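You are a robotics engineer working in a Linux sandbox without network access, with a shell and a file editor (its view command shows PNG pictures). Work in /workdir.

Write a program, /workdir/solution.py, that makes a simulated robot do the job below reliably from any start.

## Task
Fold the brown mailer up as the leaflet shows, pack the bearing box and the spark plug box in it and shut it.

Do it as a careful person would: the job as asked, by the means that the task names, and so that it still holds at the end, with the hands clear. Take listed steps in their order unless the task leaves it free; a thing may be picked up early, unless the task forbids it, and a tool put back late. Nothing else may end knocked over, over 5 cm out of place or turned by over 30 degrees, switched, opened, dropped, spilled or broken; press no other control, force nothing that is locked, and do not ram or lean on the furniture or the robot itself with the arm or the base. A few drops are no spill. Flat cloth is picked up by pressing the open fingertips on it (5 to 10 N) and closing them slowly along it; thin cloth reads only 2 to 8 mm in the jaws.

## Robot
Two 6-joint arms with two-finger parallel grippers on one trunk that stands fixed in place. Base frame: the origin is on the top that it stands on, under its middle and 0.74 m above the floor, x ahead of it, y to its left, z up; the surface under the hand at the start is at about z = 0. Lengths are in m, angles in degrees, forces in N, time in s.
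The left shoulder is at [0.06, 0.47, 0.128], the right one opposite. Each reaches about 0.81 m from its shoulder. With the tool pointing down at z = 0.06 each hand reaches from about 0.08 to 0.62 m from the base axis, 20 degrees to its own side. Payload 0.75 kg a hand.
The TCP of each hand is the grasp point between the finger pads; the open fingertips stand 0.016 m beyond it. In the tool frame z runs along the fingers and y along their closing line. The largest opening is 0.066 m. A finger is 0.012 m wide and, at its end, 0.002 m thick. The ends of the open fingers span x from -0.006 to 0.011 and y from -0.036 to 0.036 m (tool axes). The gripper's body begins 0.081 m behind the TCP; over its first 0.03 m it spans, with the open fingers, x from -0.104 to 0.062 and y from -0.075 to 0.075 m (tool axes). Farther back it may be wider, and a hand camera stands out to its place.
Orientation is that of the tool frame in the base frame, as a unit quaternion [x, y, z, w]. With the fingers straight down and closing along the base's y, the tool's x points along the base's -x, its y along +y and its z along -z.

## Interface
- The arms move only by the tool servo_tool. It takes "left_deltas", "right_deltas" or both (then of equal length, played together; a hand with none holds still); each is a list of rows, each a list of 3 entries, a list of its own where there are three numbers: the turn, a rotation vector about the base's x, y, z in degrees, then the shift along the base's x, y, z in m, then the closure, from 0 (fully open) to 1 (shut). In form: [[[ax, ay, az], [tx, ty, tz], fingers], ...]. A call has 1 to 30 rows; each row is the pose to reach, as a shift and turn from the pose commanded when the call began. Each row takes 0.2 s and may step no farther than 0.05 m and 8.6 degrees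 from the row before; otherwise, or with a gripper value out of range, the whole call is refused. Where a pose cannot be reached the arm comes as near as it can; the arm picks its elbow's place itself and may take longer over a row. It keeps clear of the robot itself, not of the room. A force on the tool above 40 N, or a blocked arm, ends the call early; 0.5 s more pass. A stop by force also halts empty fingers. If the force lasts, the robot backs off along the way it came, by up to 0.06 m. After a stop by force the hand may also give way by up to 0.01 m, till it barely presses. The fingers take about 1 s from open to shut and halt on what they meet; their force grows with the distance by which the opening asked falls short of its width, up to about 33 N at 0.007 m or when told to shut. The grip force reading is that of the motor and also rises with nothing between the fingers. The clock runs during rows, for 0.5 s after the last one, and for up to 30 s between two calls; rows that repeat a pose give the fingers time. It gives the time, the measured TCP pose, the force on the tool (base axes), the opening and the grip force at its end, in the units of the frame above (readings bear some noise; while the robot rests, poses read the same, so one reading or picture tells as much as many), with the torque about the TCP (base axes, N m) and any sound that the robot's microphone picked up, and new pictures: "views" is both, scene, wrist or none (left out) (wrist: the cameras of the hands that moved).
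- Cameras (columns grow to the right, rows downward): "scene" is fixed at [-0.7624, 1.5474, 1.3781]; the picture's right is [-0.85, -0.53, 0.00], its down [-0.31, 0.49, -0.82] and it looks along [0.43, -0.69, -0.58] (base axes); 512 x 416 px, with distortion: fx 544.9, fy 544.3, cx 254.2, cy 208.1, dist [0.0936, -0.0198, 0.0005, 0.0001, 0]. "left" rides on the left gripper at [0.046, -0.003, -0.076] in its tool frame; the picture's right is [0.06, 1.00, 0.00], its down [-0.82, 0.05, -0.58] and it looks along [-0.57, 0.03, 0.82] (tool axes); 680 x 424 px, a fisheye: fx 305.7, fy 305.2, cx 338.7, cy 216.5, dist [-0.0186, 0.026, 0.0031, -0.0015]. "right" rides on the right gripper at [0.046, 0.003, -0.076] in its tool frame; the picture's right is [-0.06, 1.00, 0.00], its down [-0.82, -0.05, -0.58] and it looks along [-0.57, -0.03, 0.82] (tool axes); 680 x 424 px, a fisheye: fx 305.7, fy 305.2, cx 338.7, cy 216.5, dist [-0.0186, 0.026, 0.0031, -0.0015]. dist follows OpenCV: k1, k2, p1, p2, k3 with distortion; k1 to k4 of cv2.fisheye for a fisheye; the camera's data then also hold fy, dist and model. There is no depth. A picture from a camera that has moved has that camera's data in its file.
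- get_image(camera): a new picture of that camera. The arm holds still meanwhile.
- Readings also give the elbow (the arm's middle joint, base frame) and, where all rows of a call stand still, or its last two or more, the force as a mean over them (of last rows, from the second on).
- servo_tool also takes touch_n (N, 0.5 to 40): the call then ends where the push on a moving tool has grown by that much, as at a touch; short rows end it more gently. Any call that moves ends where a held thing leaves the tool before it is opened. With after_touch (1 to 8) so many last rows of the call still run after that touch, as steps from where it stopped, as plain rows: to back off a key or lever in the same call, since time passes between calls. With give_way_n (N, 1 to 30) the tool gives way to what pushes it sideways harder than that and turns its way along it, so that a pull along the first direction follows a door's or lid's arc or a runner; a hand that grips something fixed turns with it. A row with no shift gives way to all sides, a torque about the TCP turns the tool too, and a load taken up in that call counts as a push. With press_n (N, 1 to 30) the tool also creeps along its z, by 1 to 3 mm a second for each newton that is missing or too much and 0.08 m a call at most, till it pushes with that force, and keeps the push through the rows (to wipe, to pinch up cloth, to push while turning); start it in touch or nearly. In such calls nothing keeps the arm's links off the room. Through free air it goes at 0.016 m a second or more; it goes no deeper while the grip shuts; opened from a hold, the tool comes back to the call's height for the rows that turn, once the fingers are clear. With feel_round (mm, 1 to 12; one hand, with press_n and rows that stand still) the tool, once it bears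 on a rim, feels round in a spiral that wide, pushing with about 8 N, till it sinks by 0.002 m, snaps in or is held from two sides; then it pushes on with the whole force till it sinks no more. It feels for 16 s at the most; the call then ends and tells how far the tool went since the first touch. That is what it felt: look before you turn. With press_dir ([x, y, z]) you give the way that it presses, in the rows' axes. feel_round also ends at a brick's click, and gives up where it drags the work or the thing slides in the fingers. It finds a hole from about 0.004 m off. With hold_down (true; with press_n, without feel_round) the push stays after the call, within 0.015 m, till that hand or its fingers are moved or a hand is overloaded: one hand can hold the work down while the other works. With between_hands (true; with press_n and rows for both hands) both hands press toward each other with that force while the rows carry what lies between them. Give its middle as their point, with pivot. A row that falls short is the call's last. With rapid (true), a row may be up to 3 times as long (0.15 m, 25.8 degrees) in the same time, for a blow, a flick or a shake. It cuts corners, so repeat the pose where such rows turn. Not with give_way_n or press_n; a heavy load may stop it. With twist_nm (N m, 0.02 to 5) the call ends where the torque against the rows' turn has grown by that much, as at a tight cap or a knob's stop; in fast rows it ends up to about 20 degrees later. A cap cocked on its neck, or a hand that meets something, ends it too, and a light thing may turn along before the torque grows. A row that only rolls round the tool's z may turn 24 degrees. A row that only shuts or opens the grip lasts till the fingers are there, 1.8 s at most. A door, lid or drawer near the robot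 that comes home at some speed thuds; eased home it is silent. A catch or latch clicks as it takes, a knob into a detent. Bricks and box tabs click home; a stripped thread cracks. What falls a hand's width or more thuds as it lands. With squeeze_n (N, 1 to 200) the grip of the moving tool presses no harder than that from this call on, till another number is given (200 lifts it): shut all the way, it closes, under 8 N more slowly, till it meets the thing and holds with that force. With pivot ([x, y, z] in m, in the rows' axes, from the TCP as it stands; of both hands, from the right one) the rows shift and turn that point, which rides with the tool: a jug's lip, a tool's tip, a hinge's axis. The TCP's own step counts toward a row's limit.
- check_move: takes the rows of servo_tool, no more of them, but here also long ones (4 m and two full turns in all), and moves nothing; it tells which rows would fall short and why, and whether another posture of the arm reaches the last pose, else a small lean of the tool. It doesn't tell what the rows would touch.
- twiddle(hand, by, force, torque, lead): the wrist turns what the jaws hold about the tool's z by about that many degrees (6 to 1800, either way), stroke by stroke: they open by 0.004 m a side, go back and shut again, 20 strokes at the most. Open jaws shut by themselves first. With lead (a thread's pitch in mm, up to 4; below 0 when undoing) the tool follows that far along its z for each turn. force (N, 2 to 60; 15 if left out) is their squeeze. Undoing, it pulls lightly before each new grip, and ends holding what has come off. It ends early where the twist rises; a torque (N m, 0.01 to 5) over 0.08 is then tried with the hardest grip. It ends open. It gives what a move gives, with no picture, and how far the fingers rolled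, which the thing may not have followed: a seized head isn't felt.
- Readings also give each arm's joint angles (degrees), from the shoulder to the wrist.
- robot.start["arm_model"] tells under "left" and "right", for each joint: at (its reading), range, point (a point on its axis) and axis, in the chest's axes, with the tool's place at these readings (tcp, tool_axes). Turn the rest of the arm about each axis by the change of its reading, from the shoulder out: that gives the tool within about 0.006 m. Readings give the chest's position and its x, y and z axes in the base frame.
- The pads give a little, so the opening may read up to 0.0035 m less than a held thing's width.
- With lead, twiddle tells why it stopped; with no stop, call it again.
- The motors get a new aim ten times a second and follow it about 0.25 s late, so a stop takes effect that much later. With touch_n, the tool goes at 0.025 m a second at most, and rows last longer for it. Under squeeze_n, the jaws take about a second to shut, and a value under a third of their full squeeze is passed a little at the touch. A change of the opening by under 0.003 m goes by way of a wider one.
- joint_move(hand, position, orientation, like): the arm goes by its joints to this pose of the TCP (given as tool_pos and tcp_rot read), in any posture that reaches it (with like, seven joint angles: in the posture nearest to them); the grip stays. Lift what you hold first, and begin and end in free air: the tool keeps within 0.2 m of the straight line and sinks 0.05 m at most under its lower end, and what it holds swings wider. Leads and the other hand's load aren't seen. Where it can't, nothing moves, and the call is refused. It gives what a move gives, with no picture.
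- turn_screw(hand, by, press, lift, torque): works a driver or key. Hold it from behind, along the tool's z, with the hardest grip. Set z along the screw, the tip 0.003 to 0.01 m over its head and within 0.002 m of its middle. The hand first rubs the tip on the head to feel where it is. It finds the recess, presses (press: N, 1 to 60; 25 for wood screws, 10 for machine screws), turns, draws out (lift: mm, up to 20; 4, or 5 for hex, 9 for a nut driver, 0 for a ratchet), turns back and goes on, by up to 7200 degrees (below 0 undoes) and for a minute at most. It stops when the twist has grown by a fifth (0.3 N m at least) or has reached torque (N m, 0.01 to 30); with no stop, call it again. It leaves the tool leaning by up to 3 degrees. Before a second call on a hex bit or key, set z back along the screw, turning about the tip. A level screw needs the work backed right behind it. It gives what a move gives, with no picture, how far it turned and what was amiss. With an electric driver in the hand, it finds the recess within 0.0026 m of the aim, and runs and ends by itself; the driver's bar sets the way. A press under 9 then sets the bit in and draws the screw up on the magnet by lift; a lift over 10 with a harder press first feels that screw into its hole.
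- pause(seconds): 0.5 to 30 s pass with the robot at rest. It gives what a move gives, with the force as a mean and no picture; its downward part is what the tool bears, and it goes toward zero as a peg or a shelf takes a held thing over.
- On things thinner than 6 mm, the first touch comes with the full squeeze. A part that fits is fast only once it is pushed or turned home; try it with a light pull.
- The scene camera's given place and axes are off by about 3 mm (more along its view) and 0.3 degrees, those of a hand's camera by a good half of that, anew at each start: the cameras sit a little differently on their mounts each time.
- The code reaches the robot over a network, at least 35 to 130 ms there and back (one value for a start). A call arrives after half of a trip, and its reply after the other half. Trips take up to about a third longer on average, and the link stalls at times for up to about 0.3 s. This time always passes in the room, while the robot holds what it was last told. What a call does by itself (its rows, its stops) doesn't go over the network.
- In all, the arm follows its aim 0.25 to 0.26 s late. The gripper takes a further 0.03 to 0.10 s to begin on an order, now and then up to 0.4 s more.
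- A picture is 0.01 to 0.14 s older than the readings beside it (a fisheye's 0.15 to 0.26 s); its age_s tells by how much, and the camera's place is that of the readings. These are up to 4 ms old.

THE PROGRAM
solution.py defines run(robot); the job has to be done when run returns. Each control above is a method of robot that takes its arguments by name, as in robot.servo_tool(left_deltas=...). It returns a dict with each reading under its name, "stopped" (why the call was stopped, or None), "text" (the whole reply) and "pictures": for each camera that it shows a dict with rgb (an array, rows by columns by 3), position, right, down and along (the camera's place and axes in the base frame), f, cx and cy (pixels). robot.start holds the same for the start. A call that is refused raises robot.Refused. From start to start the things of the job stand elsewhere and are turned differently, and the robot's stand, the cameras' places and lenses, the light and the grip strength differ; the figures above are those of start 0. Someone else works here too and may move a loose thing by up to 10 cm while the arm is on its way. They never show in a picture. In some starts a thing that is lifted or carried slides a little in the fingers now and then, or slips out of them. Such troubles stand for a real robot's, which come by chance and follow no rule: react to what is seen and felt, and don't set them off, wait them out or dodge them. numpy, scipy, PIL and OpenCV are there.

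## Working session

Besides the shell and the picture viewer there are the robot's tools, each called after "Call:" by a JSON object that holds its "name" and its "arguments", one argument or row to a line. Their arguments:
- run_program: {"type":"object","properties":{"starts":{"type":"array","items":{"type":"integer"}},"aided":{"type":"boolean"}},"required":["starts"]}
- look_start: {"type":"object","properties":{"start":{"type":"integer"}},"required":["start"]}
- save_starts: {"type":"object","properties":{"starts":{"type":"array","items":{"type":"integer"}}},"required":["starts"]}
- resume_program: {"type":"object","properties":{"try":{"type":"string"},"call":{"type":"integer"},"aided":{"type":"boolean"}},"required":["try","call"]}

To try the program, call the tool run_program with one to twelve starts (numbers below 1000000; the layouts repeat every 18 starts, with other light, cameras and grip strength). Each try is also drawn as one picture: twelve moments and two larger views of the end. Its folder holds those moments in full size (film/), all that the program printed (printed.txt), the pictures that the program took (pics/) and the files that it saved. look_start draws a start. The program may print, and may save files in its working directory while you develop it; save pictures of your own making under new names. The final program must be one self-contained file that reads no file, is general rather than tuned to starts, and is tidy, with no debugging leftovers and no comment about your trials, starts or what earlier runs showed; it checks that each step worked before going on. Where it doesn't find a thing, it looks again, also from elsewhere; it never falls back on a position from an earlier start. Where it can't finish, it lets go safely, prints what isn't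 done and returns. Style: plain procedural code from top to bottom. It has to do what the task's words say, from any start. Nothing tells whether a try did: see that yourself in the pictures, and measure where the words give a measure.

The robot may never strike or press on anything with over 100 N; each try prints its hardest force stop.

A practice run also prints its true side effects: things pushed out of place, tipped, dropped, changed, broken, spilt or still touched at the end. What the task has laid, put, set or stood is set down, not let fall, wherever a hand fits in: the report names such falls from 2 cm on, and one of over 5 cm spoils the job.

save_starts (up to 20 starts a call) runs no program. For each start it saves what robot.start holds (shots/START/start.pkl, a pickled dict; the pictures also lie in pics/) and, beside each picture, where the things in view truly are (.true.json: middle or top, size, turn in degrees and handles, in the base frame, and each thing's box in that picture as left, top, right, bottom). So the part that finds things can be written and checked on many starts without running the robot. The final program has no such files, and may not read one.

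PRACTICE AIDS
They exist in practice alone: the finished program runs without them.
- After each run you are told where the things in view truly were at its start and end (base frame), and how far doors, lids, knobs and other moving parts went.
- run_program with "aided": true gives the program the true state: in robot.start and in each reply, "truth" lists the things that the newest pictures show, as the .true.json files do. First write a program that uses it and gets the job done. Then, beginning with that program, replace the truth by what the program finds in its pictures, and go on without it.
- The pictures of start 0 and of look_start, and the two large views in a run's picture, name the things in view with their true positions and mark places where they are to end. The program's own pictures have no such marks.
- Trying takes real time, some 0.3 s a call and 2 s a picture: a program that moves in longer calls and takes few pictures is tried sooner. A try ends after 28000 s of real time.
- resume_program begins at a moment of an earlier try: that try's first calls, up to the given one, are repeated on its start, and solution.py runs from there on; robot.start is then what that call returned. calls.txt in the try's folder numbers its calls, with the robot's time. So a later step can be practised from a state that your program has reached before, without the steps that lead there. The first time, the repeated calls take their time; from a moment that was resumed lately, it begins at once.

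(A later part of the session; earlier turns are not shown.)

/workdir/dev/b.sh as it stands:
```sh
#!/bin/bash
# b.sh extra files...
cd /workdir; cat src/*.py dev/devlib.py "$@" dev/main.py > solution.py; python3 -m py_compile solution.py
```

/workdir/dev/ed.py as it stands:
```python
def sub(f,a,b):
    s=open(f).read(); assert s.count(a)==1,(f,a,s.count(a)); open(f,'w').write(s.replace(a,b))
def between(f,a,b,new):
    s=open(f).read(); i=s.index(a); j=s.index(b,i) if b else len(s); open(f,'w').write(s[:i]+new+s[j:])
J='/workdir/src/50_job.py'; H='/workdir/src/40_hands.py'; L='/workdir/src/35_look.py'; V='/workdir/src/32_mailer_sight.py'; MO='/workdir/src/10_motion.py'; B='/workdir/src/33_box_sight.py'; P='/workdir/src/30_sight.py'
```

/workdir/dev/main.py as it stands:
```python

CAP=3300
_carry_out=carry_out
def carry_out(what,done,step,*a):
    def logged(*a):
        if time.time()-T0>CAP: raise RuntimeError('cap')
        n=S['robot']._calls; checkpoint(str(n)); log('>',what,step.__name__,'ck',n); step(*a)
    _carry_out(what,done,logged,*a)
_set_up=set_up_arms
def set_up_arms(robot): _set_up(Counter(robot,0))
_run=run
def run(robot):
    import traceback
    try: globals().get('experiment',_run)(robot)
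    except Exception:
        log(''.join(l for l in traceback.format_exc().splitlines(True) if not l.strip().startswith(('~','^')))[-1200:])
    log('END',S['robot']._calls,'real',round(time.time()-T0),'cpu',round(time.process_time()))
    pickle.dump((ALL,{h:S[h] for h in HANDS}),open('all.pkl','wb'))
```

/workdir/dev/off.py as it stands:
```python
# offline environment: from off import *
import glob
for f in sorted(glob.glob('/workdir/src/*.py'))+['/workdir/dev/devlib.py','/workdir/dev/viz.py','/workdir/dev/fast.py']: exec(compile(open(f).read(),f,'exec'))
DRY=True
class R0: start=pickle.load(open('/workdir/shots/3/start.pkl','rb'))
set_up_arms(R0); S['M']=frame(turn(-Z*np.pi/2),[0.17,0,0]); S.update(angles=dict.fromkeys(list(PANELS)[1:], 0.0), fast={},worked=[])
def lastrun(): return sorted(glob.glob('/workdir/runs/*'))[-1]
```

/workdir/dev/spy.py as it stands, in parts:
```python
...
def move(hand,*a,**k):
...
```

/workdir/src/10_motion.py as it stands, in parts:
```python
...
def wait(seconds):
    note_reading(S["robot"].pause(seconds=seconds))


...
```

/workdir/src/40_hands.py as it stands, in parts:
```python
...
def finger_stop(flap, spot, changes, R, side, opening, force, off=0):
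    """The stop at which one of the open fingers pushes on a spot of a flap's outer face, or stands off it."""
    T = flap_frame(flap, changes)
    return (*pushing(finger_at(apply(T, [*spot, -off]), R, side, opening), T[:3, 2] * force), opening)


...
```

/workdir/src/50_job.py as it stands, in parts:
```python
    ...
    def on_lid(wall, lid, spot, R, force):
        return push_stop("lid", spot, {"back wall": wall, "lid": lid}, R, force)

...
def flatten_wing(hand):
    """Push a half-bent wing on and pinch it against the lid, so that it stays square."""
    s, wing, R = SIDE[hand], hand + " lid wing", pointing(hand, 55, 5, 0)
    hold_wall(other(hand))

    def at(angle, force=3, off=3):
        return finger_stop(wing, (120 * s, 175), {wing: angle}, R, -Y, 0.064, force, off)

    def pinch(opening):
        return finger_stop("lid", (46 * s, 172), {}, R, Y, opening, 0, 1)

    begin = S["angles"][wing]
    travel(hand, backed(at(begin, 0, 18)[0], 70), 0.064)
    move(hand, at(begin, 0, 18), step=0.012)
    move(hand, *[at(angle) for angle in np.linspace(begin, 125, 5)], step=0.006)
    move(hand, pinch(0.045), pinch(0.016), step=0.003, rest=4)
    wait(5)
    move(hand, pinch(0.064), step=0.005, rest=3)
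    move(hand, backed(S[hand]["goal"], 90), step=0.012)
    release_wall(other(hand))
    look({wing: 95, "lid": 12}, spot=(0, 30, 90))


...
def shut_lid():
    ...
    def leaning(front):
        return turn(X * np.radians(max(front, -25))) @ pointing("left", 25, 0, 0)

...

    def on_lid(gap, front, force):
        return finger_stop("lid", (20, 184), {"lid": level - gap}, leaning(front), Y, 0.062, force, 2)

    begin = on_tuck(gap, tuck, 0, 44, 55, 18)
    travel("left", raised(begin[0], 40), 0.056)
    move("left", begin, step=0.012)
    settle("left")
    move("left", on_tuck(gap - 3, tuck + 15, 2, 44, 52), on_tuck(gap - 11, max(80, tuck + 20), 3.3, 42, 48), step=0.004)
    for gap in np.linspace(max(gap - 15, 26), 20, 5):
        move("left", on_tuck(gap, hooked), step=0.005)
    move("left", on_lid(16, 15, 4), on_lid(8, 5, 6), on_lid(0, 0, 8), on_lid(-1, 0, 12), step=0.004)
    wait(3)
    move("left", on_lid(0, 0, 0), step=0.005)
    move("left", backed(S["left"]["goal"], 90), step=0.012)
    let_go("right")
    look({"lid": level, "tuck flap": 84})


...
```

```bash
cd /workdir/dev; python3 - <<'E'
from ed import *
sub(J,'''    def pinch(opening):
        return finger_stop("lid", (46 * s, 172), {}, R, Y, opening, 0, 1)
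''','''    def pinch(angle, spare=4):
        along, gap = 36 * np.cos(np.radians(angle)), 36 * np.sin(np.radians(angle))
        return finger_stop("lid", ((82.1 + along) * s, 172), {}, R, Y, (gap + spare) / 1000, 0, 1)
''')
sub(J,'''    move(hand, pinch(0.045), pinch(0.016), step=0.003, rest=4)
    wait(5)
    move(hand, pinch(0.064), step=0.005, rest=3)
''','''    move(hand, *map(pinch, (120, 135, 150, 161)), step=0.003, rest=4)
    wait(5)
    move(hand, pinch(161, 52), step=0.005, rest=3)
''')
sub(J,'''    def on_lid(gap, front, force):
        return finger_stop("lid", (20, 184), {"lid": level - gap}, leaning(front), Y, 0.062, force, 2)
''','''    def on_lid(gap, front, force, v=184):
        return finger_stop("lid", (20, v), {"lid": level - gap}, leaning(front), Y, 0.062, force, 2)
''')
sub(J,'on_lid(16, 15, 4), on_lid(8, 5, 6), on_lid(0, 0, 8)','on_lid(16, 9, 4, 178), on_lid(9, 2, 6), on_lid(0, 0, 8)')
E
cat dry.py | head -70; OMP_NUM_THREADS=1 python3 dry.py 3 | tail -40
```

```text
# dry run of dev/exp.py (or argv[1]): clearance along every path
from off import *
import off, inspect
G=off.__dict__
LIM=float(os.environ.get('LIM',8))
def rooms(T,o,B,TB=np.eye(4),slope=True,near=14):
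    Gr=gripper(o); rel=inverse(TB)@T; out={}
    def weigh(d,p):
        r=np.hypot(TIP*1000-p[:,2],np.maximum(0,np.abs(p[:,1])-o*500)) if slope else np.full(len(p),99.)
        return np.where(r[:,None]<near,99,d*np.maximum(1,60/np.maximum(r,1))[:,None])
    a=weigh(B.sd(apply(rel,Gr.pts)),Gr.pts); p=apply(inverse(rel),B.pts); b=weigh(Gr.sd(p),p)
    for j,n in enumerate(B.names):
        i=a[:,j].argmin(); bb=b[B.own==j]; k=bb.min(0).argmin()
        out[n]=min((a[i,j],Gr.names[Gr.own[i]]),(bb[:,k].min(),Gr.names[k]))
    if slope:
        z=weigh(apply(T,Gr.pts)[:,2:3],Gr.pts)[:,0]; out['bench']=(z.min(),Gr.names[Gr.own[z.argmin()]])
    return out
def dplay(paths,**kw):
    st=[f for f in inspect.stack()[1:] if f.function not in('move','travel','take_pictures','look','go','hold_down','let_go','step_away','hold_wall','release_wall')]; caller=st[0]
    free=any(f.function in('travel','take_pictures','slide_blank','carry') for f in inspect.stack()[1:3]) or os.environ.get('EVERY')
    for hand,path in paths.items():
        arm=S[hand]; q=arm['wanted']+arm['offset']; W={}; q5=99; lim=(99,0); op=arm['asked']; oh=other(hand)
        for k,(pose,f,op) in enumerate(path):
            q,bad=solve_joints(arm,pose,q,calm=0.015)
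            if bad>0.004: print('UNREACH',hand,caller.function,caller.lineno,k,len(path),np.degrees(q).round()); raise SystemExit
            q5=min(q5,abs(np.degrees(q[4]))); l=np.degrees(np.minimum(q-arm['limits'][0],arm['limits'][1]-q)); lim=min(lim,(l.min(),l.argmin()+1))
            if (k%3 and k<len(path)-1) or (caller.function=='slide_blank' and (np.any(f) or np.any(arm['force']) or caller.lineno>53)): continue
            T=to_mm(pose); og=paths[oh][min(k,len(paths[oh])-1)][0] if oh in paths else S[oh]['goal']
            R=rooms(T,op,world(S['angles']),slope=caller.function in('slide_blank','carry') or bool(os.environ.get('EVERY'))) if free else {}
            d=min((v,n) for n,v in rooms(T,op,gripper(S[oh]['asked']),to_mm(og),False).items()); R['*'+d[1]]=d[0]
            pts=apply(inverse(S['M']),forward(arm,q)[1])*1000; fa=world(S['angles']).sd(np.linspace(pts[2],pts[4],12)).min(0)-30; R['~'+world(S['angles']).names[fa.argmin()]]=(fa.min(),'forearm')
            for n,(d,p) in R.items():
                if d<W.get(n,(LIM,))[0]: W[n]=(d,p,round(100*(k+1)/len(path)))
        arm.update(goal=pose,force=f,wanted=q-arm['offset'],q=q-arm['offset'],asked=op,opening=op+0.007*(caller.function=='pick_up'))
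        msg=' '.join(f'{p}/{short(n)}:{d:.0f}@{k}' for n,(d,p,k) in sorted(W.items(),key=lambda x:x[1])[:3])+(f' q5={q5:.0f}' if q5<15 else '')+(f' lim{lim[1]}={lim[0]:.0f}' if lim[0]<4 else '')
        if msg or os.environ.get('ALL'): print(hand[0],caller.function,caller.lineno,inspect.stack()[2].function,msg,np.degrees(q).round().astype(int))
    if caller.function=='press_tabs_home': S['clicks']=2
nop=lambda *a,**k:None
import cam
TR=cam.truth(int(sys.argv[1]) if len(sys.argv)>1 else 7)
def find_blank(p): S['M']=true_frame(TR['brown mailer'])
def find_box(n,p):
    if n not in S: S[n]=true_frame(TR[n])
    return True
def follow(p,m):
    S['angles'].update(m); return True
    if 'left lid wing' in m or 'lid' in m: pass
G.update(miss=lambda h:np.zeros(3),fit_mount=nop,place_camera=nop,play=dplay,wait=nop,settle=nop,photograph=lambda h:dict(camera=h),fit_offsets=nop,find_blank=find_blank,find_box=find_box,follow_mailer=follow)
do_job()
r carry 420 carry finger+1/riw:6@100 finger+1/rwt:7@100 [  72   30   87  -13   59 -102]
r carry 421 carry root+1/riw:7@11 [  74   22   80  -12   74 -103]
l carry 420 carry finger-1/liw:6@100 finger-1/lwt:7@100 [  71   29   89  -13   58 -102]
l carry 421 carry root-1/liw:7@11 [  74   21   82  -12   73 -103]
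l shut_lid 559 look finger+1/tf:-7@14 [ 69 -16 112  -1  72   1]
```

```bash
cd /workdir; dev/b.sh dev/aided.py dev/spy.py
```

```text
(no output)
```

Call:
{"name": "run_program", "arguments": {
  "starts": [20,22,23,24,25,26,28,29,31,32],
  "aided": true
}}

```text
start 20: the program ran to its end; ended at 19 s after 12 calls; force stops 0; side effects: none; picture: runs/075_start20/film.png
truly, at the start (base frame, m): brown mailer middle [0.179, 0.071, 0.002], turned 113.0 degrees; bearing box middle [0.228, 0.32, 0.009], turned -46.0 degrees; brown mailer inside top [0.175, 0.07, 0.003], turned 113.0 degrees; spark plug box middle [0.179, -0.283, 0.011], turned 137.0 degrees; brown mailer left front ear middle [0.304, -0.001, 0.002], turned to -0.0 degrees (shut 90.0, open 0.0); brown mailer left inner wall middle [0.255, -0.107, 0.002], turned to 0.0 degrees (shut 90.0, open 0.0); brown mailer left wall top middle [0.242, -0.076, 0.002], turned to 0.0 degrees (shut 90.0, open 0.0); brown mailer left outer wall middle [0.228, -0.044, 0.002], turned to -0.0 degrees (shut 90.0, open 0.0); brown mailer front wall middle [0.26, 0.106, 0.002], turned to 0.0 degrees (shut 90.0, open 0.0); brown mailer left back ear middle [0.144, -0.068, 0.002], turned to 0.0 degrees (shut 90.0, open 0.0); brown mailer back wall middle [0.098, 0.037, 0.002], turned to -0.0 degrees (shut 90.0, open 0.0); brown mailer right front ear middle [0.214, 0.211, 0.002], turned to -0.0 degrees (shut 90.0, open 0.0); brown mailer left lid wing middle [0.059, -0.094, 0.002], turned to 0.0 degrees (shut 90.0, open 0.0); brown mailer right outer wall middle [0.13, 0.186, 0.002], turned to -0.0 degrees (shut 90.0, open 0.0); brown mailer lid middle [0.019, 0.003, 0.002], turned to -0.0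 degrees (shut 90.0, open 0.0); brown mailer right wall top middle [0.117, 0.219, 0.002], turned to 0.0 degrees (shut 90.0, open 0.0)
truly, at the end (base frame, m): brown mailer middle [0.179, 0.071, 0.002], turned 113.0 degrees; bearing box middle [0.228, 0.32, 0.009], turned -46.0 degrees; brown mailer inside top [0.175, 0.07, 0.003], turned 113.0 degrees; spark plug box middle [0.179, -0.283, 0.011], turned 137.0 degrees; brown mailer right back ear middle [0.054, 0.143, 0.002], turned to 0.0 degrees (shut 90.0, open 0.0); brown mailer right wall top middle [0.117, 0.219, 0.002], turned to 0.0 degrees (shut 90.0, open 0.0); brown mailer left lid wing middle [0.059, -0.094, 0.002], turned to 0.0 degrees (shut 90.0, open 0.0); brown mailer right inner wall middle [0.103, 0.25, 0.002], turned to 0.0 degrees (shut 90.0, open 0.0); brown mailer right outer wall middle [0.13, 0.186, 0.002], turned to -0.0 degrees (shut 90.0, open 0.0); brown mailer right lid wing middle [-0.023, 0.1, 0.002], turned to 0.0 degrees (shut 90.0, open 0.0); brown mailer left back ear middle [0.144, -0.068, 0.002], turned to 0.0 degrees (shut 90.0, open 0.0); brown mailer back wall middle [0.098, 0.037, 0.002], turned to -0.0 degrees (shut 90.0, open 0.0); brown mailer right front ear middle [0.214, 0.211, 0.002], turned to -0.0 degrees (shut 90.0, open 0.0); brown mailer tuck flap middle [-0.058, -0.029, 0.002], turned to -0.0 degrees (shut 90.0, open 0.0); brown mailer lid middle [0.019, 0.003, 0.002], turned to -0.0 degrees (shut 90.0, open 0.0); brown mailer left inner wall middle [0.255, -0.107, 0.002], turned to 0.0 degrees (shut 90.0, open 0.0)
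truly, parts that move: brown mailer left front ear turns from 90 (shut) to 0 (open) degrees: -0 at the start, -0 to -0 on the way, -0 at the end; brown mailer left inner wall turns from 90 (shut) to 0 (open) degrees: 0 at the start, 0 to 0 on the way, 0 at the end; brown mailer left wall top turns from 90 (shut) to 0 (open) degrees: 0 at the start, 0 to 0 on the way, 0 at the end; brown mailer left outer wall turns from 90 (shut) to 0 (open) degrees: -0 at the start, -0 to -0 on the way, -0 at the end; brown mailer front wall turns from 90 (shut) to 0 (open) degrees: 0 at the start, 0 to 0 on the way, 0 at the end; brown mailer left back ear turns from 90 (shut) to 0 (open) degrees: 0 at the start, 0 to 0 on the way, 0 at the end; brown mailer back wall turns from 90 (shut) to 0 (open) degrees: -0 at the start, -0 to -0 on the way, -0 at the end; brown mailer right front ear turns from 90 (shut) to 0 (open) degrees: -0 at the start, -0 to -0 on the way, -0 at the end

start 22: the program ran to its end; ended at 1465 s after 639 calls; force stops 0; side effects: none; picture: runs/075_start22/film.png
truly, at the start (base frame, m): brown mailer middle [0.175, 0.114, 0.002], turned 61.0 degrees; bearing box middle [0.279, 0.446, 0.009], turned -125.0 degrees; brown mailer inside top [0.172, 0.116, 0.003], turned 61.0 degrees; spark plug box middle [0.076, -0.227, 0.011], turned 62.0 degrees; brown mailer right inner wall middle [0.27, 0.283, 0.002], turned to 0.0 degrees (shut 90.0, open 0.0); brown mailer right wall top middle [0.254, 0.253, 0.002], turned to 0.0 degrees (shut 90.0, open 0.0); brown mailer right outer wall middle [0.236, 0.223, 0.002], turned to -0.0 degrees (shut 90.0, open 0.0); brown mailer right back ear middle [0.156, 0.257, 0.002], turned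 to 0.0 degrees (shut 90.0, open 0.0); brown mailer right front ear middle [0.307, 0.172, 0.002], turned to -0.0 degrees (shut 90.0, open 0.0); brown mailer right lid wing middle [0.075, 0.292, 0.002], turned to 0.0 degrees (shut 90.0, open 0.0); brown mailer back wall middle [0.098, 0.157, 0.002], turned to -0.0 degrees (shut 90.0, open 0.0); brown mailer front wall middle [0.252, 0.071, 0.002], turned to 0.0 degrees (shut 90.0, open 0.0); brown mailer lid middle [0.023, 0.2, 0.002], turned to -0.0 degrees (shut 90.0, open 0.0); brown mailer tuck flap middle [-0.049, 0.24, 0.002], turned to -0.0 degrees (shut 90.0, open 0.0)
truly, at the end (base frame, m): brown mailer middle [0.253, -0.005, 0.002], turned -90.0 degrees; bearing box middle [0.255, 0.018, 0.012], turned 90.0 degrees; brown mailer inside top [0.257, -0.005, 0.003], turned -90.0 degrees; spark plug box middle [0.254, -0.041, 0.014], turned -180.0 degrees; brown mailer right lid wing middle [0.293, -0.085, 0.12], turned to 94.1 degrees (shut 90.0, open 0.0); brown mailer left lid wing middle [0.293, 0.076, 0.12], turned to 94.0 degrees (shut 90.0, open 0.0); brown mailer right wall top middle [0.253, -0.095, 0.065], turned to 85.4 degrees (shut 90.0, open 0.0); brown mailer tuck flap middle [0.297, -0.005, 0.193], turned to 48.4 degrees (shut 90.0, open 0.0); brown mailer left wall top middle [0.253, 0.086, 0.065], turned to 81.6 degrees (shut 90.0, open 0.0); brown mailer right outer wall middle [0.253, -0.098, 0.033], turned to 89.6 degrees (shut 90.0, open 0.0); brown mailer right inner wall middle [0.253, -0.091, 0.034], turned to 93.9 degrees (shut 90.0, open 0.0); brown mailer left outer wall middle [0.253, 0.089, 0.033], turned to 89.6 degrees (shut 90.0, open 0.0); brown mailer left inner wall middle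 [0.253, 0.082, 0.035], turned to 97.7 degrees (shut 90.0, open 0.0); brown mailer right back ear middle [0.287, -0.095, 0.033], turned to 89.5 degrees (shut 90.0, open 0.0); brown mailer lid middle [0.316, -0.005, 0.119], turned to 2.5 degrees (shut 90.0, open 0.0); brown mailer left back ear middle [0.287, 0.085, 0.033], turned to 89.5 degrees (shut 90.0, open 0.0)
truly, parts that move: brown mailer right inner wall turns from 90 (shut) to 0 (open) degrees: 0 at the start, 0 to 99.4 on the way, 93.9 at the end; brown mailer right wall top turns from 90 (shut) to 0 (open) degrees: 0 at the start, -0.6 to 98.2 on the way, 85.4 at the end; brown mailer right outer wall turns from 90 (shut) to 0 (open) degrees: -0 at the start, -0.2 to 90.5 on the way, 89.6 at the end; brown mailer right back ear turns from 90 (shut) to 0 (open) degrees: 0 at the start, -22.6 to 150 on the way, 89.5 at the end; brown mailer right front ear turns from 90 (shut) to 0 (open) degrees: -0 at the start, -25.4 to 152.8 on the way, 89.5 at the end; brown mailer right lid wing turns from 90 (shut) to 0 (open) degrees: 0 at the start, 0 to 163.8 on the way, 94.1 at the end; brown mailer back wall turns from 90 (shut) to 0 (open) degrees: -0 at the start, -0 to 146 on the way, 85.8 at the end; brown mailer front wall turns from 90 (shut) to 0 (open) degrees: 0 at the start, 0 to 145.6 on the way, 90.7 at the end
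shut the lid: the left hand cannot reach [ 0.329 -0.018  0.26 ]
shut the lid: the left hand cannot reach [ 0.329 -0.018  0.26 ]
shut the lid: the left hand cannot reach [ 0.329 -0.019  0.26 ]
shut the lid: the left hand cannot reach [ 0.329 -0.018  0.26 ]
Not done, with all that follows it: shut the lid

start 23: the program ran to its end; ended at 1546 s after 668 calls; force stops 1, the hardest at 40 N; side effects: none; picture: runs/075_start23/film.png
truly, at the start (base frame, m): brown mailer middle [0.139, -0.062, 0.002], turned 87.0 degrees; bearing box middle [-0.002, 0.259, 0.009], turned -26.0 degrees; brown mailer inside top [0.135, -0.062, 0.003], turned 87.0 degrees; spark plug box middle [0.313, -0.268, 0.011], turned -79.0 degrees; brown mailer right front ear middle [0.232, 0.048, 0.002], turned to -0.0 degrees (shut 90.0, open 0.0); brown mailer front wall middle [0.227, -0.067, 0.002], turned to 0.0 degrees (shut 90.0, open 0.0); brown mailer right outer wall middle [0.146, 0.063, 0.002], turned to -0.0 degrees (shut 90.0, open 0.0); brown mailer right wall top middle [0.148, 0.097, 0.002], turned to 0.0 degrees (shut 90.0, open 0.0); brown mailer right inner wall middle [0.149, 0.132, 0.002], turned to 0.0 degrees (shut 90.0, open 0.0); brown mailer left front ear middle [0.219, -0.182, 0.002], turned to -0.0 degrees (shut 90.0, open 0.0); brown mailer right back ear middle [0.059, 0.057, 0.002], turned to 0.0 degrees (shut 90.0, open 0.0); brown mailer back wall middle [0.051, -0.057, 0.002], turned to -0.0 degrees (shut 90.0, open 0.0); brown mailer left outer wall middle [0.132, -0.187, 0.002], turned to -0.0 degrees (shut 90.0, open 0.0); brown mailer left wall top middle [0.13, -0.222, 0.002], turned to 0.0 degrees (shut 90.0, open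 0.0); brown mailer left back ear middle [0.046, -0.172, 0.002], turned to 0.0 degrees (shut 90.0, open 0.0); brown mailer left inner wall middle [0.128, -0.256, 0.002], turned to 0.0 degrees (shut 90.0, open 0.0)
truly, at the end (base frame, m): brown mailer left wall top middle [0.258, 0.098, 0.065], turned to 81.6 degrees (shut 90.0, open 0.0); brown mailer right wall top middle [0.262, -0.082, 0.065], turned to 83.0 degrees (shut 90.0, open 0.0); brown mailer left outer wall middle [0.258, 0.102, 0.033], turned to 89.6 degrees (shut 90.0, open 0.0); brown mailer left lid wing middle [0.259, 0.088, 0.039], turned to 94.6 degrees (shut 90.0, open 0.0); brown mailer left inner wall middle [0.258, 0.094, 0.035], turned to 97.7 degrees (shut 90.0, open 0.0); brown mailer right outer wall middle [0.262, -0.085, 0.033], turned to 89.6 degrees (shut 90.0, open 0.0); brown mailer right lid wing middle [0.263, -0.073, 0.039], turned to 92.6 degrees (shut 90.0, open 0.0); brown mailer right inner wall middle [0.262, -0.078, 0.034], turned to 96.3 degrees (shut 90.0, open 0.0); brown mailer lid middle [0.26, 0.008, 0.062], turned to 91.4 degrees (shut 90.0, open 0.0); brown mailer front wall middle [0.203, 0.007, 0.033], turned to 89.1 degrees (shut 90.0, open 0.0); brown mailer tuck flap middle [0.206, 0.007, 0.032], turned to 88.2 degrees (shut 90.0, open 0.0); brown mailer back wall middle [0.316, 0.009, 0.033], turned to 91.0 degrees (shut 90.0, open 0.0)
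truly, parts that move: brown mailer right front ear turns from 90 (shut) to 0 (open) degrees: -0 at the start, -27.9 to 153.3 on the way, 89.5 at the end; brown mailer front wall turns from 90 (shut) to 0 (open) degrees: 0 at the start, 0 to 147 on the way, 89.1 at the end; brown mailer right outer wall turns from 90 (shut) to 0 (open) degrees: -0 at the start, -0.1 to 90.5 on the way, 89.6 at the end; brown mailer right wall top turns from 90 (shut) to 0 (open) degrees: 0 at the start, -0.4 to 98.3 on the way, 83 at the end; brown mailer right inner wall turns from 90 (shut) to 0 (open) degrees: 0 at the start, 0 to 103.2 on the way, 96.3 at the end; brown mailer left front ear turns from 90 (shut) to 0 (open) degrees: -0 at the start, -27.9 to 153.6 on the way, 89.5 at the end; brown mailer right back ear turns from 90 (shut) to 0 (open) degrees: 0 at the start, -23.8 to 151.3 on the way, 89.5 at the end; brown mailer back wall turns from 90 (shut) to 0 (open) degrees: -0 at the start, -0 to 146.4 on the way, 91 at the end
turn the blank round: stopped in row 14 (left hand): the force on the tool passed its limit at 40 N (the readings are from after the stop); the commanded pose is now the measured one
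The mailer is folded, packed and shut.

start 24: the program ran to its end; ended at 1104 s after 477 calls; force stops 0; side effects: none; picture: runs/075_start24/film.png
truly, at the start (base frame, m): brown mailer middle [0.172, -0.004, 0.002], turned 59.0 degrees; bearing box middle [0.088, 0.333, 0.009], turned -26.0 degrees; brown mailer inside top [0.168, -0.002, 0.003], turned 59.0 degrees; spark plug box middle [0.18, -0.264, 0.011], turned 101.0 degrees; brown mailer front wall middle [0.247, -0.048, 0.002], turned to 0.0 degrees (shut 90.0, open 0.0); brown mailer left front ear middle [0.188, -0.147, 0.002], turned to -0.0 degrees (shut 90.0, open 0.0); brown mailer right front ear middle [0.305, 0.051, 0.002], turned to -0.0 degrees (shut 90.0, open 0.0); brown mailer right inner wall middle [0.27, 0.163, 0.002], turned to 0.0 degrees (shut 90.0, open 0.0); brown mailer right wall top middle [0.253, 0.134, 0.002], turned to 0.0 degrees (shut 90.0, open 0.0); brown mailer right outer wall middle [0.235, 0.104, 0.002], turned to -0.0 degrees (shut 90.0, open 0.0); brown mailer left outer wall middle [0.108, -0.111, 0.002], turned to -0.0 degrees (shut 90.0, open 0.0); brown mailer left wall top middle [0.09, -0.141, 0.002], turned to 0.0 degrees (shut 90.0, open 0.0); brown mailer right back ear middle [0.156, 0.139, 0.002], turned to 0.0 degrees (shut 90.0, open 0.0); brown mailer left inner wall middle [0.073, -0.171, 0.002], turned to 0.0 degrees (shut 90.0, open 0.0); brown mailer back wall middle [0.096, 0.041, 0.002], turned to -0.0 degrees (shut 90.0, open 0.0); brown mailer left back ear middle [0.039, -0.059, 0.002], turned to 0.0 degrees (shut 90.0, open 0.0)
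truly, at the end (base frame, m): brown mailer middle [0.247, 0.002, 0.002], turned -90.0 degrees; bearing box middle [0.088, 0.333, 0.009], turned -26.0 degrees; brown mailer inside top [0.251, 0.002, 0.003], turned -90.0 degrees; spark plug box middle [0.204, -0.345, 0.011], turned 0.0 degrees; brown mailer left lid wing middle [0.313, 0.107, 0.119], turned to 0.5 degrees (shut 90.0, open 0.0); brown mailer right lid wing middle [0.312, -0.103, 0.119], turned to 0.7 degrees (shut 90.0, open 0.0); brown mailer left wall top middle [0.247, 0.092, 0.065], turned to 83.1 degrees (shut 90.0, open 0.0); brown mailer right wall top middle [0.246, -0.088, 0.065], turned to 81.9 degrees (shut 90.0, open 0.0); brown mailer tuck flap middle [0.321, 0.002, 0.201], turned to -0.6 degrees (shut 90.0, open 0.0); brown mailer left outer wall middle [0.247, 0.096, 0.033], turned to 89.6 degrees (shut 90.0, open 0.0); brown mailer left inner wall middle [0.247, 0.089, 0.034], turned to 96.2 degrees (shut 90.0, open 0.0); brown mailer right outer wall middle [0.246, -0.091, 0.033], turned to 89.6 degrees (shut 90.0, open 0.0); brown mailer right inner wall middle [0.246, -0.084, 0.035], turned to 97.4 degrees (shut 90.0, open 0.0); brown mailer left back ear middle [0.281, 0.092, 0.033], turned to 89.5 degrees (shut 90.0, open 0.0); brown mailer lid middle [0.313, 0.002, 0.119], turned to -1.3 degrees (shut 90.0, open 0.0); brown mailer right back ear middle [0.28, -0.088, 0.033], turned to 89.5 degrees (shut 90.0, open 0.0)
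truly, parts that move: brown mailer front wall turns from 90 (shut) to 0 (open) degrees: 0 at the start, 0 to 146.9 on the way, 90.9 at the end; brown mailer left front ear turns from 90 (shut) to 0 (open) degrees: -0 at the start, -27.9 to 149.6 on the way, 89.5 at the end; brown mailer right front ear turns from 90 (shut) to 0 (open) degrees: -0 at the start, -27.9 to 152.9 on the way, 89.5 at the end; brown mailer right inner wall turns from 90 (shut) to 0 (open) degrees: 0 at the start, 0 to 109.5 on the way, 97.4 at the end; brown mailer right wall top turns from 90 (shut) to 0 (open) degrees: 0 at the start, -0.5 to 98.4 on the way, 81.9 at the end; brown mailer right outer wall turns from 90 (shut) to 0 (open) degrees: -0 at the start, -0.2 to 90.5 on the way, 89.6 at the end; brown mailer left outer wall turns from 90 (shut) to 0 (open) degrees: -0 at the start, -0.3 to 90.4 on the way, 89.6 at the end; brown mailer left wall top turns from 90 (shut) to 0 (open) degrees: 0 at the start, -0.4 to 97.8 on the way, 83.1 at the end
pack the bearing box: left hand out of reach, approached as far as the arm can: row 6 (row 6: the arm would meet the robot's body; short by 0.008 m and 0.0 degrees)
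pack the bearing box: left hand out of reach, approached as far as the arm can: row 6 (row 6: the arm would meet the robot's body; short by 0.008 m and 0.0 degrees)
pack the bearing box: left hand out of reach, approached as far as the arm can: row 6 (row 6: the arm would meet the robot's body; short by 0.01 m and 0.0 degrees)
pack the bearing box: left hand out of reach, approached as far as the arm can: row 6 (row 6: the arm would meet the robot's body; short by 0.007 m and 0.0 degrees)
Not done, with all that follows it: pack the bearing box

start 25: the program ran to its end; ended at 1134 s after 506 calls; force stops 0; side effects: none; picture: runs/075_start25/film.png
truly, at the start (base frame, m): brown mailer middle [0.175, 0.055, 0.002], turned 107.0 degrees; bearing box middle [0.296, 0.347, 0.009], turned -43.0 degrees; brown mailer inside top [0.171, 0.053, 0.003], turned 107.0 degrees; spark plug box middle [0.167, -0.367, 0.011], turned 121.0 degrees; brown mailer left front ear middle [0.291, -0.03, 0.002], turned to -0.0 degrees (shut 90.0, open 0.0); brown mailer left wall top middle [0.222, -0.098, 0.002], turned to 0.0 degrees (shut 90.0, open 0.0); brown mailer left inner wall middle [0.232, -0.131, 0.002], turned to 0.0 degrees (shut 90.0, open 0.0); brown mailer left outer wall middle [0.211, -0.065, 0.002], turned to -0.0 degrees (shut 90.0, open 0.0); brown mailer front wall middle [0.259, 0.08, 0.002], turned to 0.0 degrees (shut 90.0, open 0.0); brown mailer right front ear middle [0.224, 0.19, 0.002], turned to -0.0 degrees (shut 90.0, open 0.0); brown mailer left back ear middle [0.126, -0.081, 0.002], turned to 0.0 degrees (shut 90.0, open 0.0); brown mailer right outer wall middle [0.138, 0.174, 0.002], turned to -0.0 degrees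 (shut 90.0, open 0.0); brown mailer right wall top middle [0.128, 0.207, 0.002], turned to 0.0 degrees (shut 90.0, open 0.0); brown mailer right inner wall middle [0.118, 0.24, 0.002], turned to 0.0 degrees (shut 90.0, open 0.0); brown mailer back wall middle [0.09, 0.029, 0.002], turned to -0.0 degrees (shut 90.0, open 0.0); brown mailer right back ear middle [0.058, 0.139, 0.002], turned to 0.0 degrees (shut 90.0, open 0.0)
truly, at the end (base frame, m): brown mailer middle [0.255, 0.01, 0.002], turned -89.0 degrees; bearing box middle [0.256, 0.033, 0.012], turned -179.0 degrees; brown mailer inside top [0.259, 0.01, 0.003], turned -89.0 degrees; spark plug box middle [0.167, -0.367, 0.011], turned 121.0 degrees; brown mailer left lid wing middle [0.32, 0.116, 0.119], turned to 0.0 degrees (shut 90.0, open 0.0); brown mailer right lid wing middle [0.322, -0.094, 0.119], turned to 0.2 degrees (shut 90.0, open 0.0); brown mailer left wall top middle [0.254, 0.101, 0.065], turned to 80.9 degrees (shut 90.0, open 0.0); brown mailer right wall top middle [0.256, -0.08, 0.065], turned to 82.8 degrees (shut 90.0, open 0.0); brown mailer tuck flap middle [0.329, 0.011, 0.201], turned to -0.6 degrees (shut 90.0, open 0.0); brown mailer left outer wall middle [0.254, 0.104, 0.033], turned to 89.6 degrees (shut 90.0, open 0.0); brown mailer left inner wall middle [0.254, 0.097, 0.035], turned to 98.3 degrees (shut 90.0, open 0.0); brown mailer right outer wall middle [0.256, -0.083, 0.033], turned to 89.6 degrees (shut 90.0, open 0.0); brown mailer right inner wall middle [0.256, -0.076, 0.034], turned to 96.5 degrees (shut 90.0, open 0.0); brown mailer left back ear middle [0.288, 0.101, 0.033], turned to 89.5 degrees (shut 90.0, open 0.0); brown mailer lid middle [0.321,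 0.011, 0.119], turned to -1.0 degrees (shut 90.0, open 0.0); brown mailer right back ear middle [0.29, -0.079, 0.033], turned to 89.5 degrees (shut 90.0, open 0.0)
truly, parts that move: brown mailer left front ear turns from 90 (shut) to 0 (open) degrees: -0 at the start, -27 to 154.4 on the way, 89.5 at the end; brown mailer left wall top turns from 90 (shut) to 0 (open) degrees: 0 at the start, -0.5 to 97.8 on the way, 80.9 at the end; brown mailer left inner wall turns from 90 (shut) to 0 (open) degrees: 0 at the start, 0 to 110.3 on the way, 98.3 at the end; brown mailer left outer wall turns from 90 (shut) to 0 (open) degrees: -0 at the start, -0.1 to 90.4 on the way, 89.6 at the end; brown mailer front wall turns from 90 (shut) to 0 (open) degrees: 0 at the start, 0 to 146.1 on the way, 90.9 at the end; brown mailer right front ear turns from 90 (shut) to 0 (open) degrees: -0 at the start, -27 to 154.2 on the way, 89.5 at the end; brown mailer left back ear turns from 90 (shut) to 0 (open) degrees: 0 at the start, -23.3 to 150 on the way, 89.5 at the end; brown mailer right outer wall turns from 90 (shut) to 0 (open) degrees: -0 at the start, -0.1 to 90.4 on the way, 89.6 at the end
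pack the bearing box: stopped in row 8 (left hand): the held thing left the tool; the commanded pose is now the measured one
pack the spark plug box: right hand out of reach, approached as far as the arm can: row 5 (row 5: the arm would meet the robot's body; short by 0.016 m and 1.0 degrees)
pack the spark plug box: right hand out of reach, approached as far as the arm can: row 5 (row 5: the arm would meet the robot's body; short by 0.016 m and 1.0 degrees)
pack the spark plug box: right hand out of reach, approached as far as the arm can: row 5 (row 5: the arm would meet the robot's body; short by 0.016 m and 1.0 degrees)
pack the spark plug box: right hand out of reach, approached as far as the arm can: row 5 (row 5: the arm would meet the robot's body; short by 0.017 m and 1.0 degrees)
Not done, with all that follows it: pack the spark plug box

start 26: the program ran to its end; ended at 1442 s after 627 calls; force stops 0; side effects: none; picture: runs/075_start26/film.png
truly, at the start (base frame, m): brown mailer middle [0.155, -0.017, 0.002], turned 119.0 degrees; bearing box middle [0.186, 0.308, 0.009], turned 11.0 degrees; brown mailer inside top [0.151, -0.019, 0.003], turned 119.0 degrees; spark plug box middle [0.136, -0.276, 0.011], turned 136.0 degrees; brown mailer front wall middle [0.231, 0.026, 0.002], turned to 0.0 degrees (shut 90.0, open 0.0); brown mailer left inner wall middle [0.25, -0.186, 0.002], turned to 0.0 degrees (shut 90.0, open 0.0); brown mailer right front ear middle [0.173, 0.126, 0.002], turned to -0.0 degrees (shut 90.0, open 0.0); brown mailer left wall top middle [0.233, -0.156, 0.002], turned to 0.0 degrees (shut 90.0, open 0.0); brown mailer left front ear middle [0.287, -0.075, 0.002], turned to -0.0 degrees (shut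 90.0, open 0.0); brown mailer left outer wall middle [0.216, -0.126, 0.002], turned to -0.0 degrees (shut 90.0, open 0.0); brown mailer left back ear middle [0.136, -0.16, 0.002], turned to 0.0 degrees (shut 90.0, open 0.0); brown mailer right outer wall middle [0.093, 0.092, 0.002], turned to -0.0 degrees (shut 90.0, open 0.0); brown mailer right wall top middle [0.076, 0.122, 0.002], turned to 0.0 degrees (shut 90.0, open 0.0); brown mailer right inner wall middle [0.059, 0.152, 0.002], turned to 0.0 degrees (shut 90.0, open 0.0); brown mailer back wall middle [0.078, -0.06, 0.002], turned to -0.0 degrees (shut 90.0, open 0.0); brown mailer left lid wing middle [0.054, -0.195, 0.002], turned to 0.0 degrees (shut 90.0, open 0.0)
truly, at the end (base frame, m): brown mailer left wall top middle [0.249, 0.099, 0.065], turned to 81.1 degrees (shut 90.0, open 0.0); brown mailer right wall top middle [0.253, -0.081, 0.065], turned to 80.9 degrees (shut 90.0, open 0.0); brown mailer left outer wall middle [0.248, 0.103, 0.033], turned to 89.6 degrees (shut 90.0, open 0.0); brown mailer left lid wing middle [0.251, 0.091, 0.039], turned to 91.9 degrees (shut 90.0, open 0.0); brown mailer left inner wall middle [0.249, 0.096, 0.035], turned to 98.1 degrees (shut 90.0, open 0.0); brown mailer right outer wall middle [0.253, -0.084, 0.033], turned to 89.6 degrees (shut 90.0, open 0.0); brown mailer right lid wing middle [0.255, -0.072, 0.039], turned to 92.8 degrees (shut 90.0, open 0.0); brown mailer right inner wall middle [0.253, -0.077, 0.035], turned to 98.4 degrees (shut 90.0, open 0.0); brown mailer lid middle [0.252, 0.009, 0.062], turned to 92.3 degrees (shut 90.0, open 0.0); brown mailer front wall middle [0.194, 0.008, 0.033], turned to 89.1 degrees (shut 90.0, open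 0.0); brown mailer tuck flap middle [0.197, 0.008, 0.032], turned to 87.1 degrees (shut 90.0, open 0.0); brown mailer back wall middle [0.307, 0.011, 0.033], turned to 90.0 degrees (shut 90.0, open 0.0)
truly, parts that move: brown mailer front wall turns from 90 (shut) to 0 (open) degrees: 0 at the start, 0 to 147.6 on the way, 89.1 at the end; brown mailer left inner wall turns from 90 (shut) to 0 (open) degrees: 0 at the start, 0 to 105.7 on the way, 98.1 at the end; brown mailer right front ear turns from 90 (shut) to 0 (open) degrees: -0 at the start, -14.4 to 154.5 on the way, 89.5 at the end; brown mailer left wall top turns from 90 (shut) to 0 (open) degrees: 0 at the start, -0.6 to 95.9 on the way, 81.1 at the end; brown mailer left front ear turns from 90 (shut) to 0 (open) degrees: -0 at the start, -30.1 to 152.6 on the way, 89.5 at the end; brown mailer left outer wall turns from 90 (shut) to 0 (open) degrees: -0 at the start, -0.1 to 90.5 on the way, 89.6 at the end; brown mailer left back ear turns from 90 (shut) to 0 (open) degrees: 0 at the start, -20.5 to 152.7 on the way, 89.5 at the end; brown mailer right outer wall turns from 90 (shut) to 0 (open) degrees: -0 at the start, -0.2 to 90.5 on the way, 89.6 at the end
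The mailer is folded, packed and shut.

start 28: the program ran to its end; ended at 1391 s after 613 calls; force stops 0; side effects: none; picture: runs/075_start28/film.png
truly, at the start (base frame, m): brown mailer middle [0.207, 0.04, 0.002], turned 102.0 degrees; bearing box middle [-0.002, 0.295, 0.009], turned 48.0 degrees; brown mailer inside top [0.203, 0.039, 0.003], turned 102.0 degrees; spark plug box middle [0.027, -0.297, 0.011], turned 36.0 degrees; brown mailer left front ear middle [0.316, -0.054, 0.002], turned to -0.0 degrees (shut 90.0, open 0.0); brown mailer left outer wall middle [0.234, -0.082, 0.002], turned to -0.0 degrees (shut 90.0, open 0.0); brown mailer left wall top middle [0.241, -0.117, 0.002], turned to 0.0 degrees (shut 90.0, open 0.0); brown mailer front wall middle [0.293, 0.058, 0.002], turned to 0.0 degrees (shut 90.0, open 0.0); brown mailer left inner wall middle [0.249, -0.15, 0.002], turned to 0.0 degrees (shut 90.0, open 0.0); brown mailer right front ear middle [0.267, 0.17, 0.002], turned to -0.0 degrees (shut 90.0, open 0.0); brown mailer left back ear middle [0.147, -0.091, 0.002], turned to 0.0 degrees (shut 90.0, open 0.0); brown mailer right outer wall middle [0.18, 0.162, 0.002], turned to -0.0 degrees (shut 90.0, open 0.0); brown mailer right wall top middle [0.173, 0.196, 0.002], turned to 0.0 degrees (shut 90.0, open 0.0); brown mailer right inner wall middle [0.165, 0.229, 0.002], turned to 0.0 degrees (shut 90.0, open 0.0); brown mailer back wall middle [0.121, 0.021, 0.002], turned to -0.0 degrees (shut 90.0, open 0.0); brown mailer right back ear middle [0.098, 0.133, 0.002], turned to 0.0 degrees (shut 90.0, open 0.0)
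truly, at the end (base frame, m): brown mailer left wall top middle [0.255, 0.097, 0.065], turned to 82.4 degrees (shut 90.0, open 0.0); brown mailer right wall top middle [0.255, -0.083, 0.065], turned to 84.8 degrees (shut 90.0, open 0.0); brown mailer left outer wall middle [0.255, 0.1, 0.033], turned to 89.6 degrees (shut 90.0, open 0.0); brown mailer left lid wing middle [0.257, 0.088, 0.039], turned to 92.8 degrees (shut 90.0, open 0.0); brown mailer left inner wall middle [0.255, 0.093, 0.034], turned to 96.9 degrees (shut 90.0, open 0.0); brown mailer right outer wall middle [0.255, -0.087, 0.033], turned to 89.6 degrees (shut 90.0, open 0.0); brown mailer right lid wing middle [0.257, -0.074, 0.039], turned to 92.9 degrees (shut 90.0, open 0.0); brown mailer right inner wall middle [0.255, -0.079, 0.034], turned to 94.5 degrees (shut 90.0, open 0.0); brown mailer lid middle [0.256, 0.007, 0.062], turned to 92.3 degrees (shut 90.0, open 0.0); brown mailer front wall middle [0.198, 0.007, 0.033], turned to 89.1 degrees (shut 90.0, open 0.0); brown mailer tuck flap middle [0.202, 0.007, 0.032], turned to 87.2 degrees (shut 90.0, open 0.0); brown mailer back wall middle [0.311, 0.007, 0.033], turned to 90.1 degrees (shut 90.0, open 0.0)
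truly, parts that move: brown mailer left front ear turns from 90 (shut) to 0 (open) degrees: -0 at the start, -26.9 to 153.3 on the way, 89.5 at the end; brown mailer left outer wall turns from 90 (shut) to 0 (open) degrees: -0 at the start, -0.2 to 90.5 on the way, 89.6 at the end; brown mailer left wall top turns from 90 (shut) to 0 (open) degrees: 0 at the start, -0.5 to 97.7 on the way, 82.4 at the end; brown mailer front wall turns from 90 (shut) to 0 (open) degrees: 0 at the start, 0 to 146.1 on the way, 89.1 at the end; brown mailer left inner wall turns from 90 (shut) to 0 (open) degrees: 0 at the start, 0 to 108 on the way, 96.9 at the end; brown mailer right front ear turns from 90 (shut) to 0 (open) degrees: -0 at the start, -12.5 to 152.1 on the way, 89.5 at the end; brown mailer left back ear turns from 90 (shut) to 0 (open) degrees: 0 at the start, -21.3 to 152.2 on the way, 89.5 at the end; brown mailer right outer wall turns from 90 (shut) to 0 (open) degrees: -0 at the start, -0.2 to 90.5 on the way, 89.6 at the end
The mailer is folded, packed and shut.

start 29: the program ran to its end; ended at 1527 s after 679 calls; force stops 0; side effects: none; picture: runs/075_start29/film.png
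truly, at the start (base frame, m): brown mailer middle [0.195, 0.028, 0.002], turned 83.0 degrees; bearing box middle [0.089, 0.263, 0.009], turned 71.0 degrees; brown mailer inside top [0.191, 0.028, 0.003], turned 83.0 degrees; spark plug box middle [0.094, -0.316, 0.011], turned 31.0 degrees; brown mailer left front ear middle [0.266, -0.097, 0.002], turned to -0.0 degrees (shut 90.0, open 0.0); brown mailer right front ear middle [0.295, 0.131, 0.002], turned to -0.0 degrees (shut 90.0, open 0.0); brown mailer front wall middle [0.282, 0.017, 0.002], turned to 0.0 degrees (shut 90.0, open 0.0); brown mailer left outer wall middle [0.179, -0.096, 0.002], turned to -0.0 degrees (shut 90.0, open 0.0); brown mailer left wall top middle [0.175, -0.131, 0.002], turned to 0.0 degrees (shut 90.0, open 0.0); brown mailer left inner wall middle [0.17, -0.165, 0.002], turned to 0.0 degrees (shut 90.0, open 0.0); brown mailer right outer wall middle [0.211, 0.152, 0.002], turned to -0.0 degrees (shut 90.0, open 0.0); brown mailer right wall top middle [0.215, 0.187, 0.002], turned to 0.0 degrees (shut 90.0, open 0.0); brown mailer right inner wall middle [0.219, 0.221, 0.002], turned to 0.0 degrees (shut 90.0, open 0.0); brown mailer left back ear middle [0.095, -0.075, 0.002], turned to 0.0 degrees (shut 90.0, open 0.0); brown mailer right back ear middle [0.124, 0.153, 0.002], turned to 0.0 degrees (shut 90.0, open 0.0); brown mailer back wall middle [0.108, 0.039, 0.002], turned to -0.0 degrees (shut 90.0, open 0.0)
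truly, at the end (base frame, m): brown mailer left wall top middle [0.249, 0.1, 0.065], turned to 79.8 degrees (shut 90.0, open 0.0); brown mailer right wall top middle [0.25, -0.08, 0.065], turned to 77.7 degrees (shut 90.0, open 0.0); brown mailer left outer wall middle [0.249, 0.103, 0.033], turned to 89.6 degrees (shut 90.0, open 0.0); brown mailer left lid wing middle [0.251, 0.09, 0.039], turned to 94.4 degrees (shut 90.0, open 0.0); brown mailer left inner wall middle [0.249, 0.096, 0.035], turned to 99.5 degrees (shut 90.0, open 0.0); brown mailer right outer wall middle [0.25, -0.084, 0.033], turned to 89.7 degrees (shut 90.0, open 0.0); brown mailer right inner wall middle [0.25, -0.077, 0.035], turned to 101.5 degrees (shut 90.0, open 0.0); brown mailer right lid wing middle [0.252, -0.071, 0.039], turned to 94.2 degrees (shut 90.0, open 0.0); brown mailer lid middle [0.251, 0.01, 0.062], turned to 91.9 degrees (shut 90.0, open 0.0); brown mailer front wall middle [0.193, 0.009, 0.033], turned to 89.1 degrees (shut 90.0, open 0.0); brown mailer tuck flap middle [0.196, 0.009, 0.032], turned to 87.6 degrees (shut 90.0, open 0.0); brown mailer back wall middle [0.306, 0.01, 0.033], turned to 90.5 degrees (shut 90.0, open 0.0)
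truly, parts that move: brown mailer left front ear turns from 90 (shut) to 0 (open) degrees: -0 at the start, -26.8 to 148.6 on the way, 89.5 at the end; brown mailer right front ear turns from 90 (shut) to 0 (open) degrees: -0 at the start, -26.8 to 150.8 on the way, 89.5 at the end; brown mailer front wall turns from 90 (shut) to 0 (open) degrees: 0 at the start, 0 to 146.1 on the way, 89.1 at the end; brown mailer left outer wall turns from 90 (shut) to 0 (open) degrees: -0 at the start, -0.2 to 90.4 on the way, 89.6 at the end; brown mailer left wall top turns from 90 (shut) to 0 (open) degrees: 0 at the start, -0.3 to 90.2 on the way, 79.8 at the end; brown mailer left inner wall turns from 90 (shut) to 0 (open) degrees: 0 at the start, 0 to 110.9 on the way, 99.5 at the end; brown mailer right outer wall turns from 90 (shut) to 0 (open) degrees: -0 at the start, -0.1 to 90.4 on the way, 89.7 at the end; brown mailer right wall top turns from 90 (shut) to 0 (open) degrees: 0 at the start, -0.3 to 89.6 on the way, 77.7 at the end
pack the bearing box: the bearing box is not between the fingers
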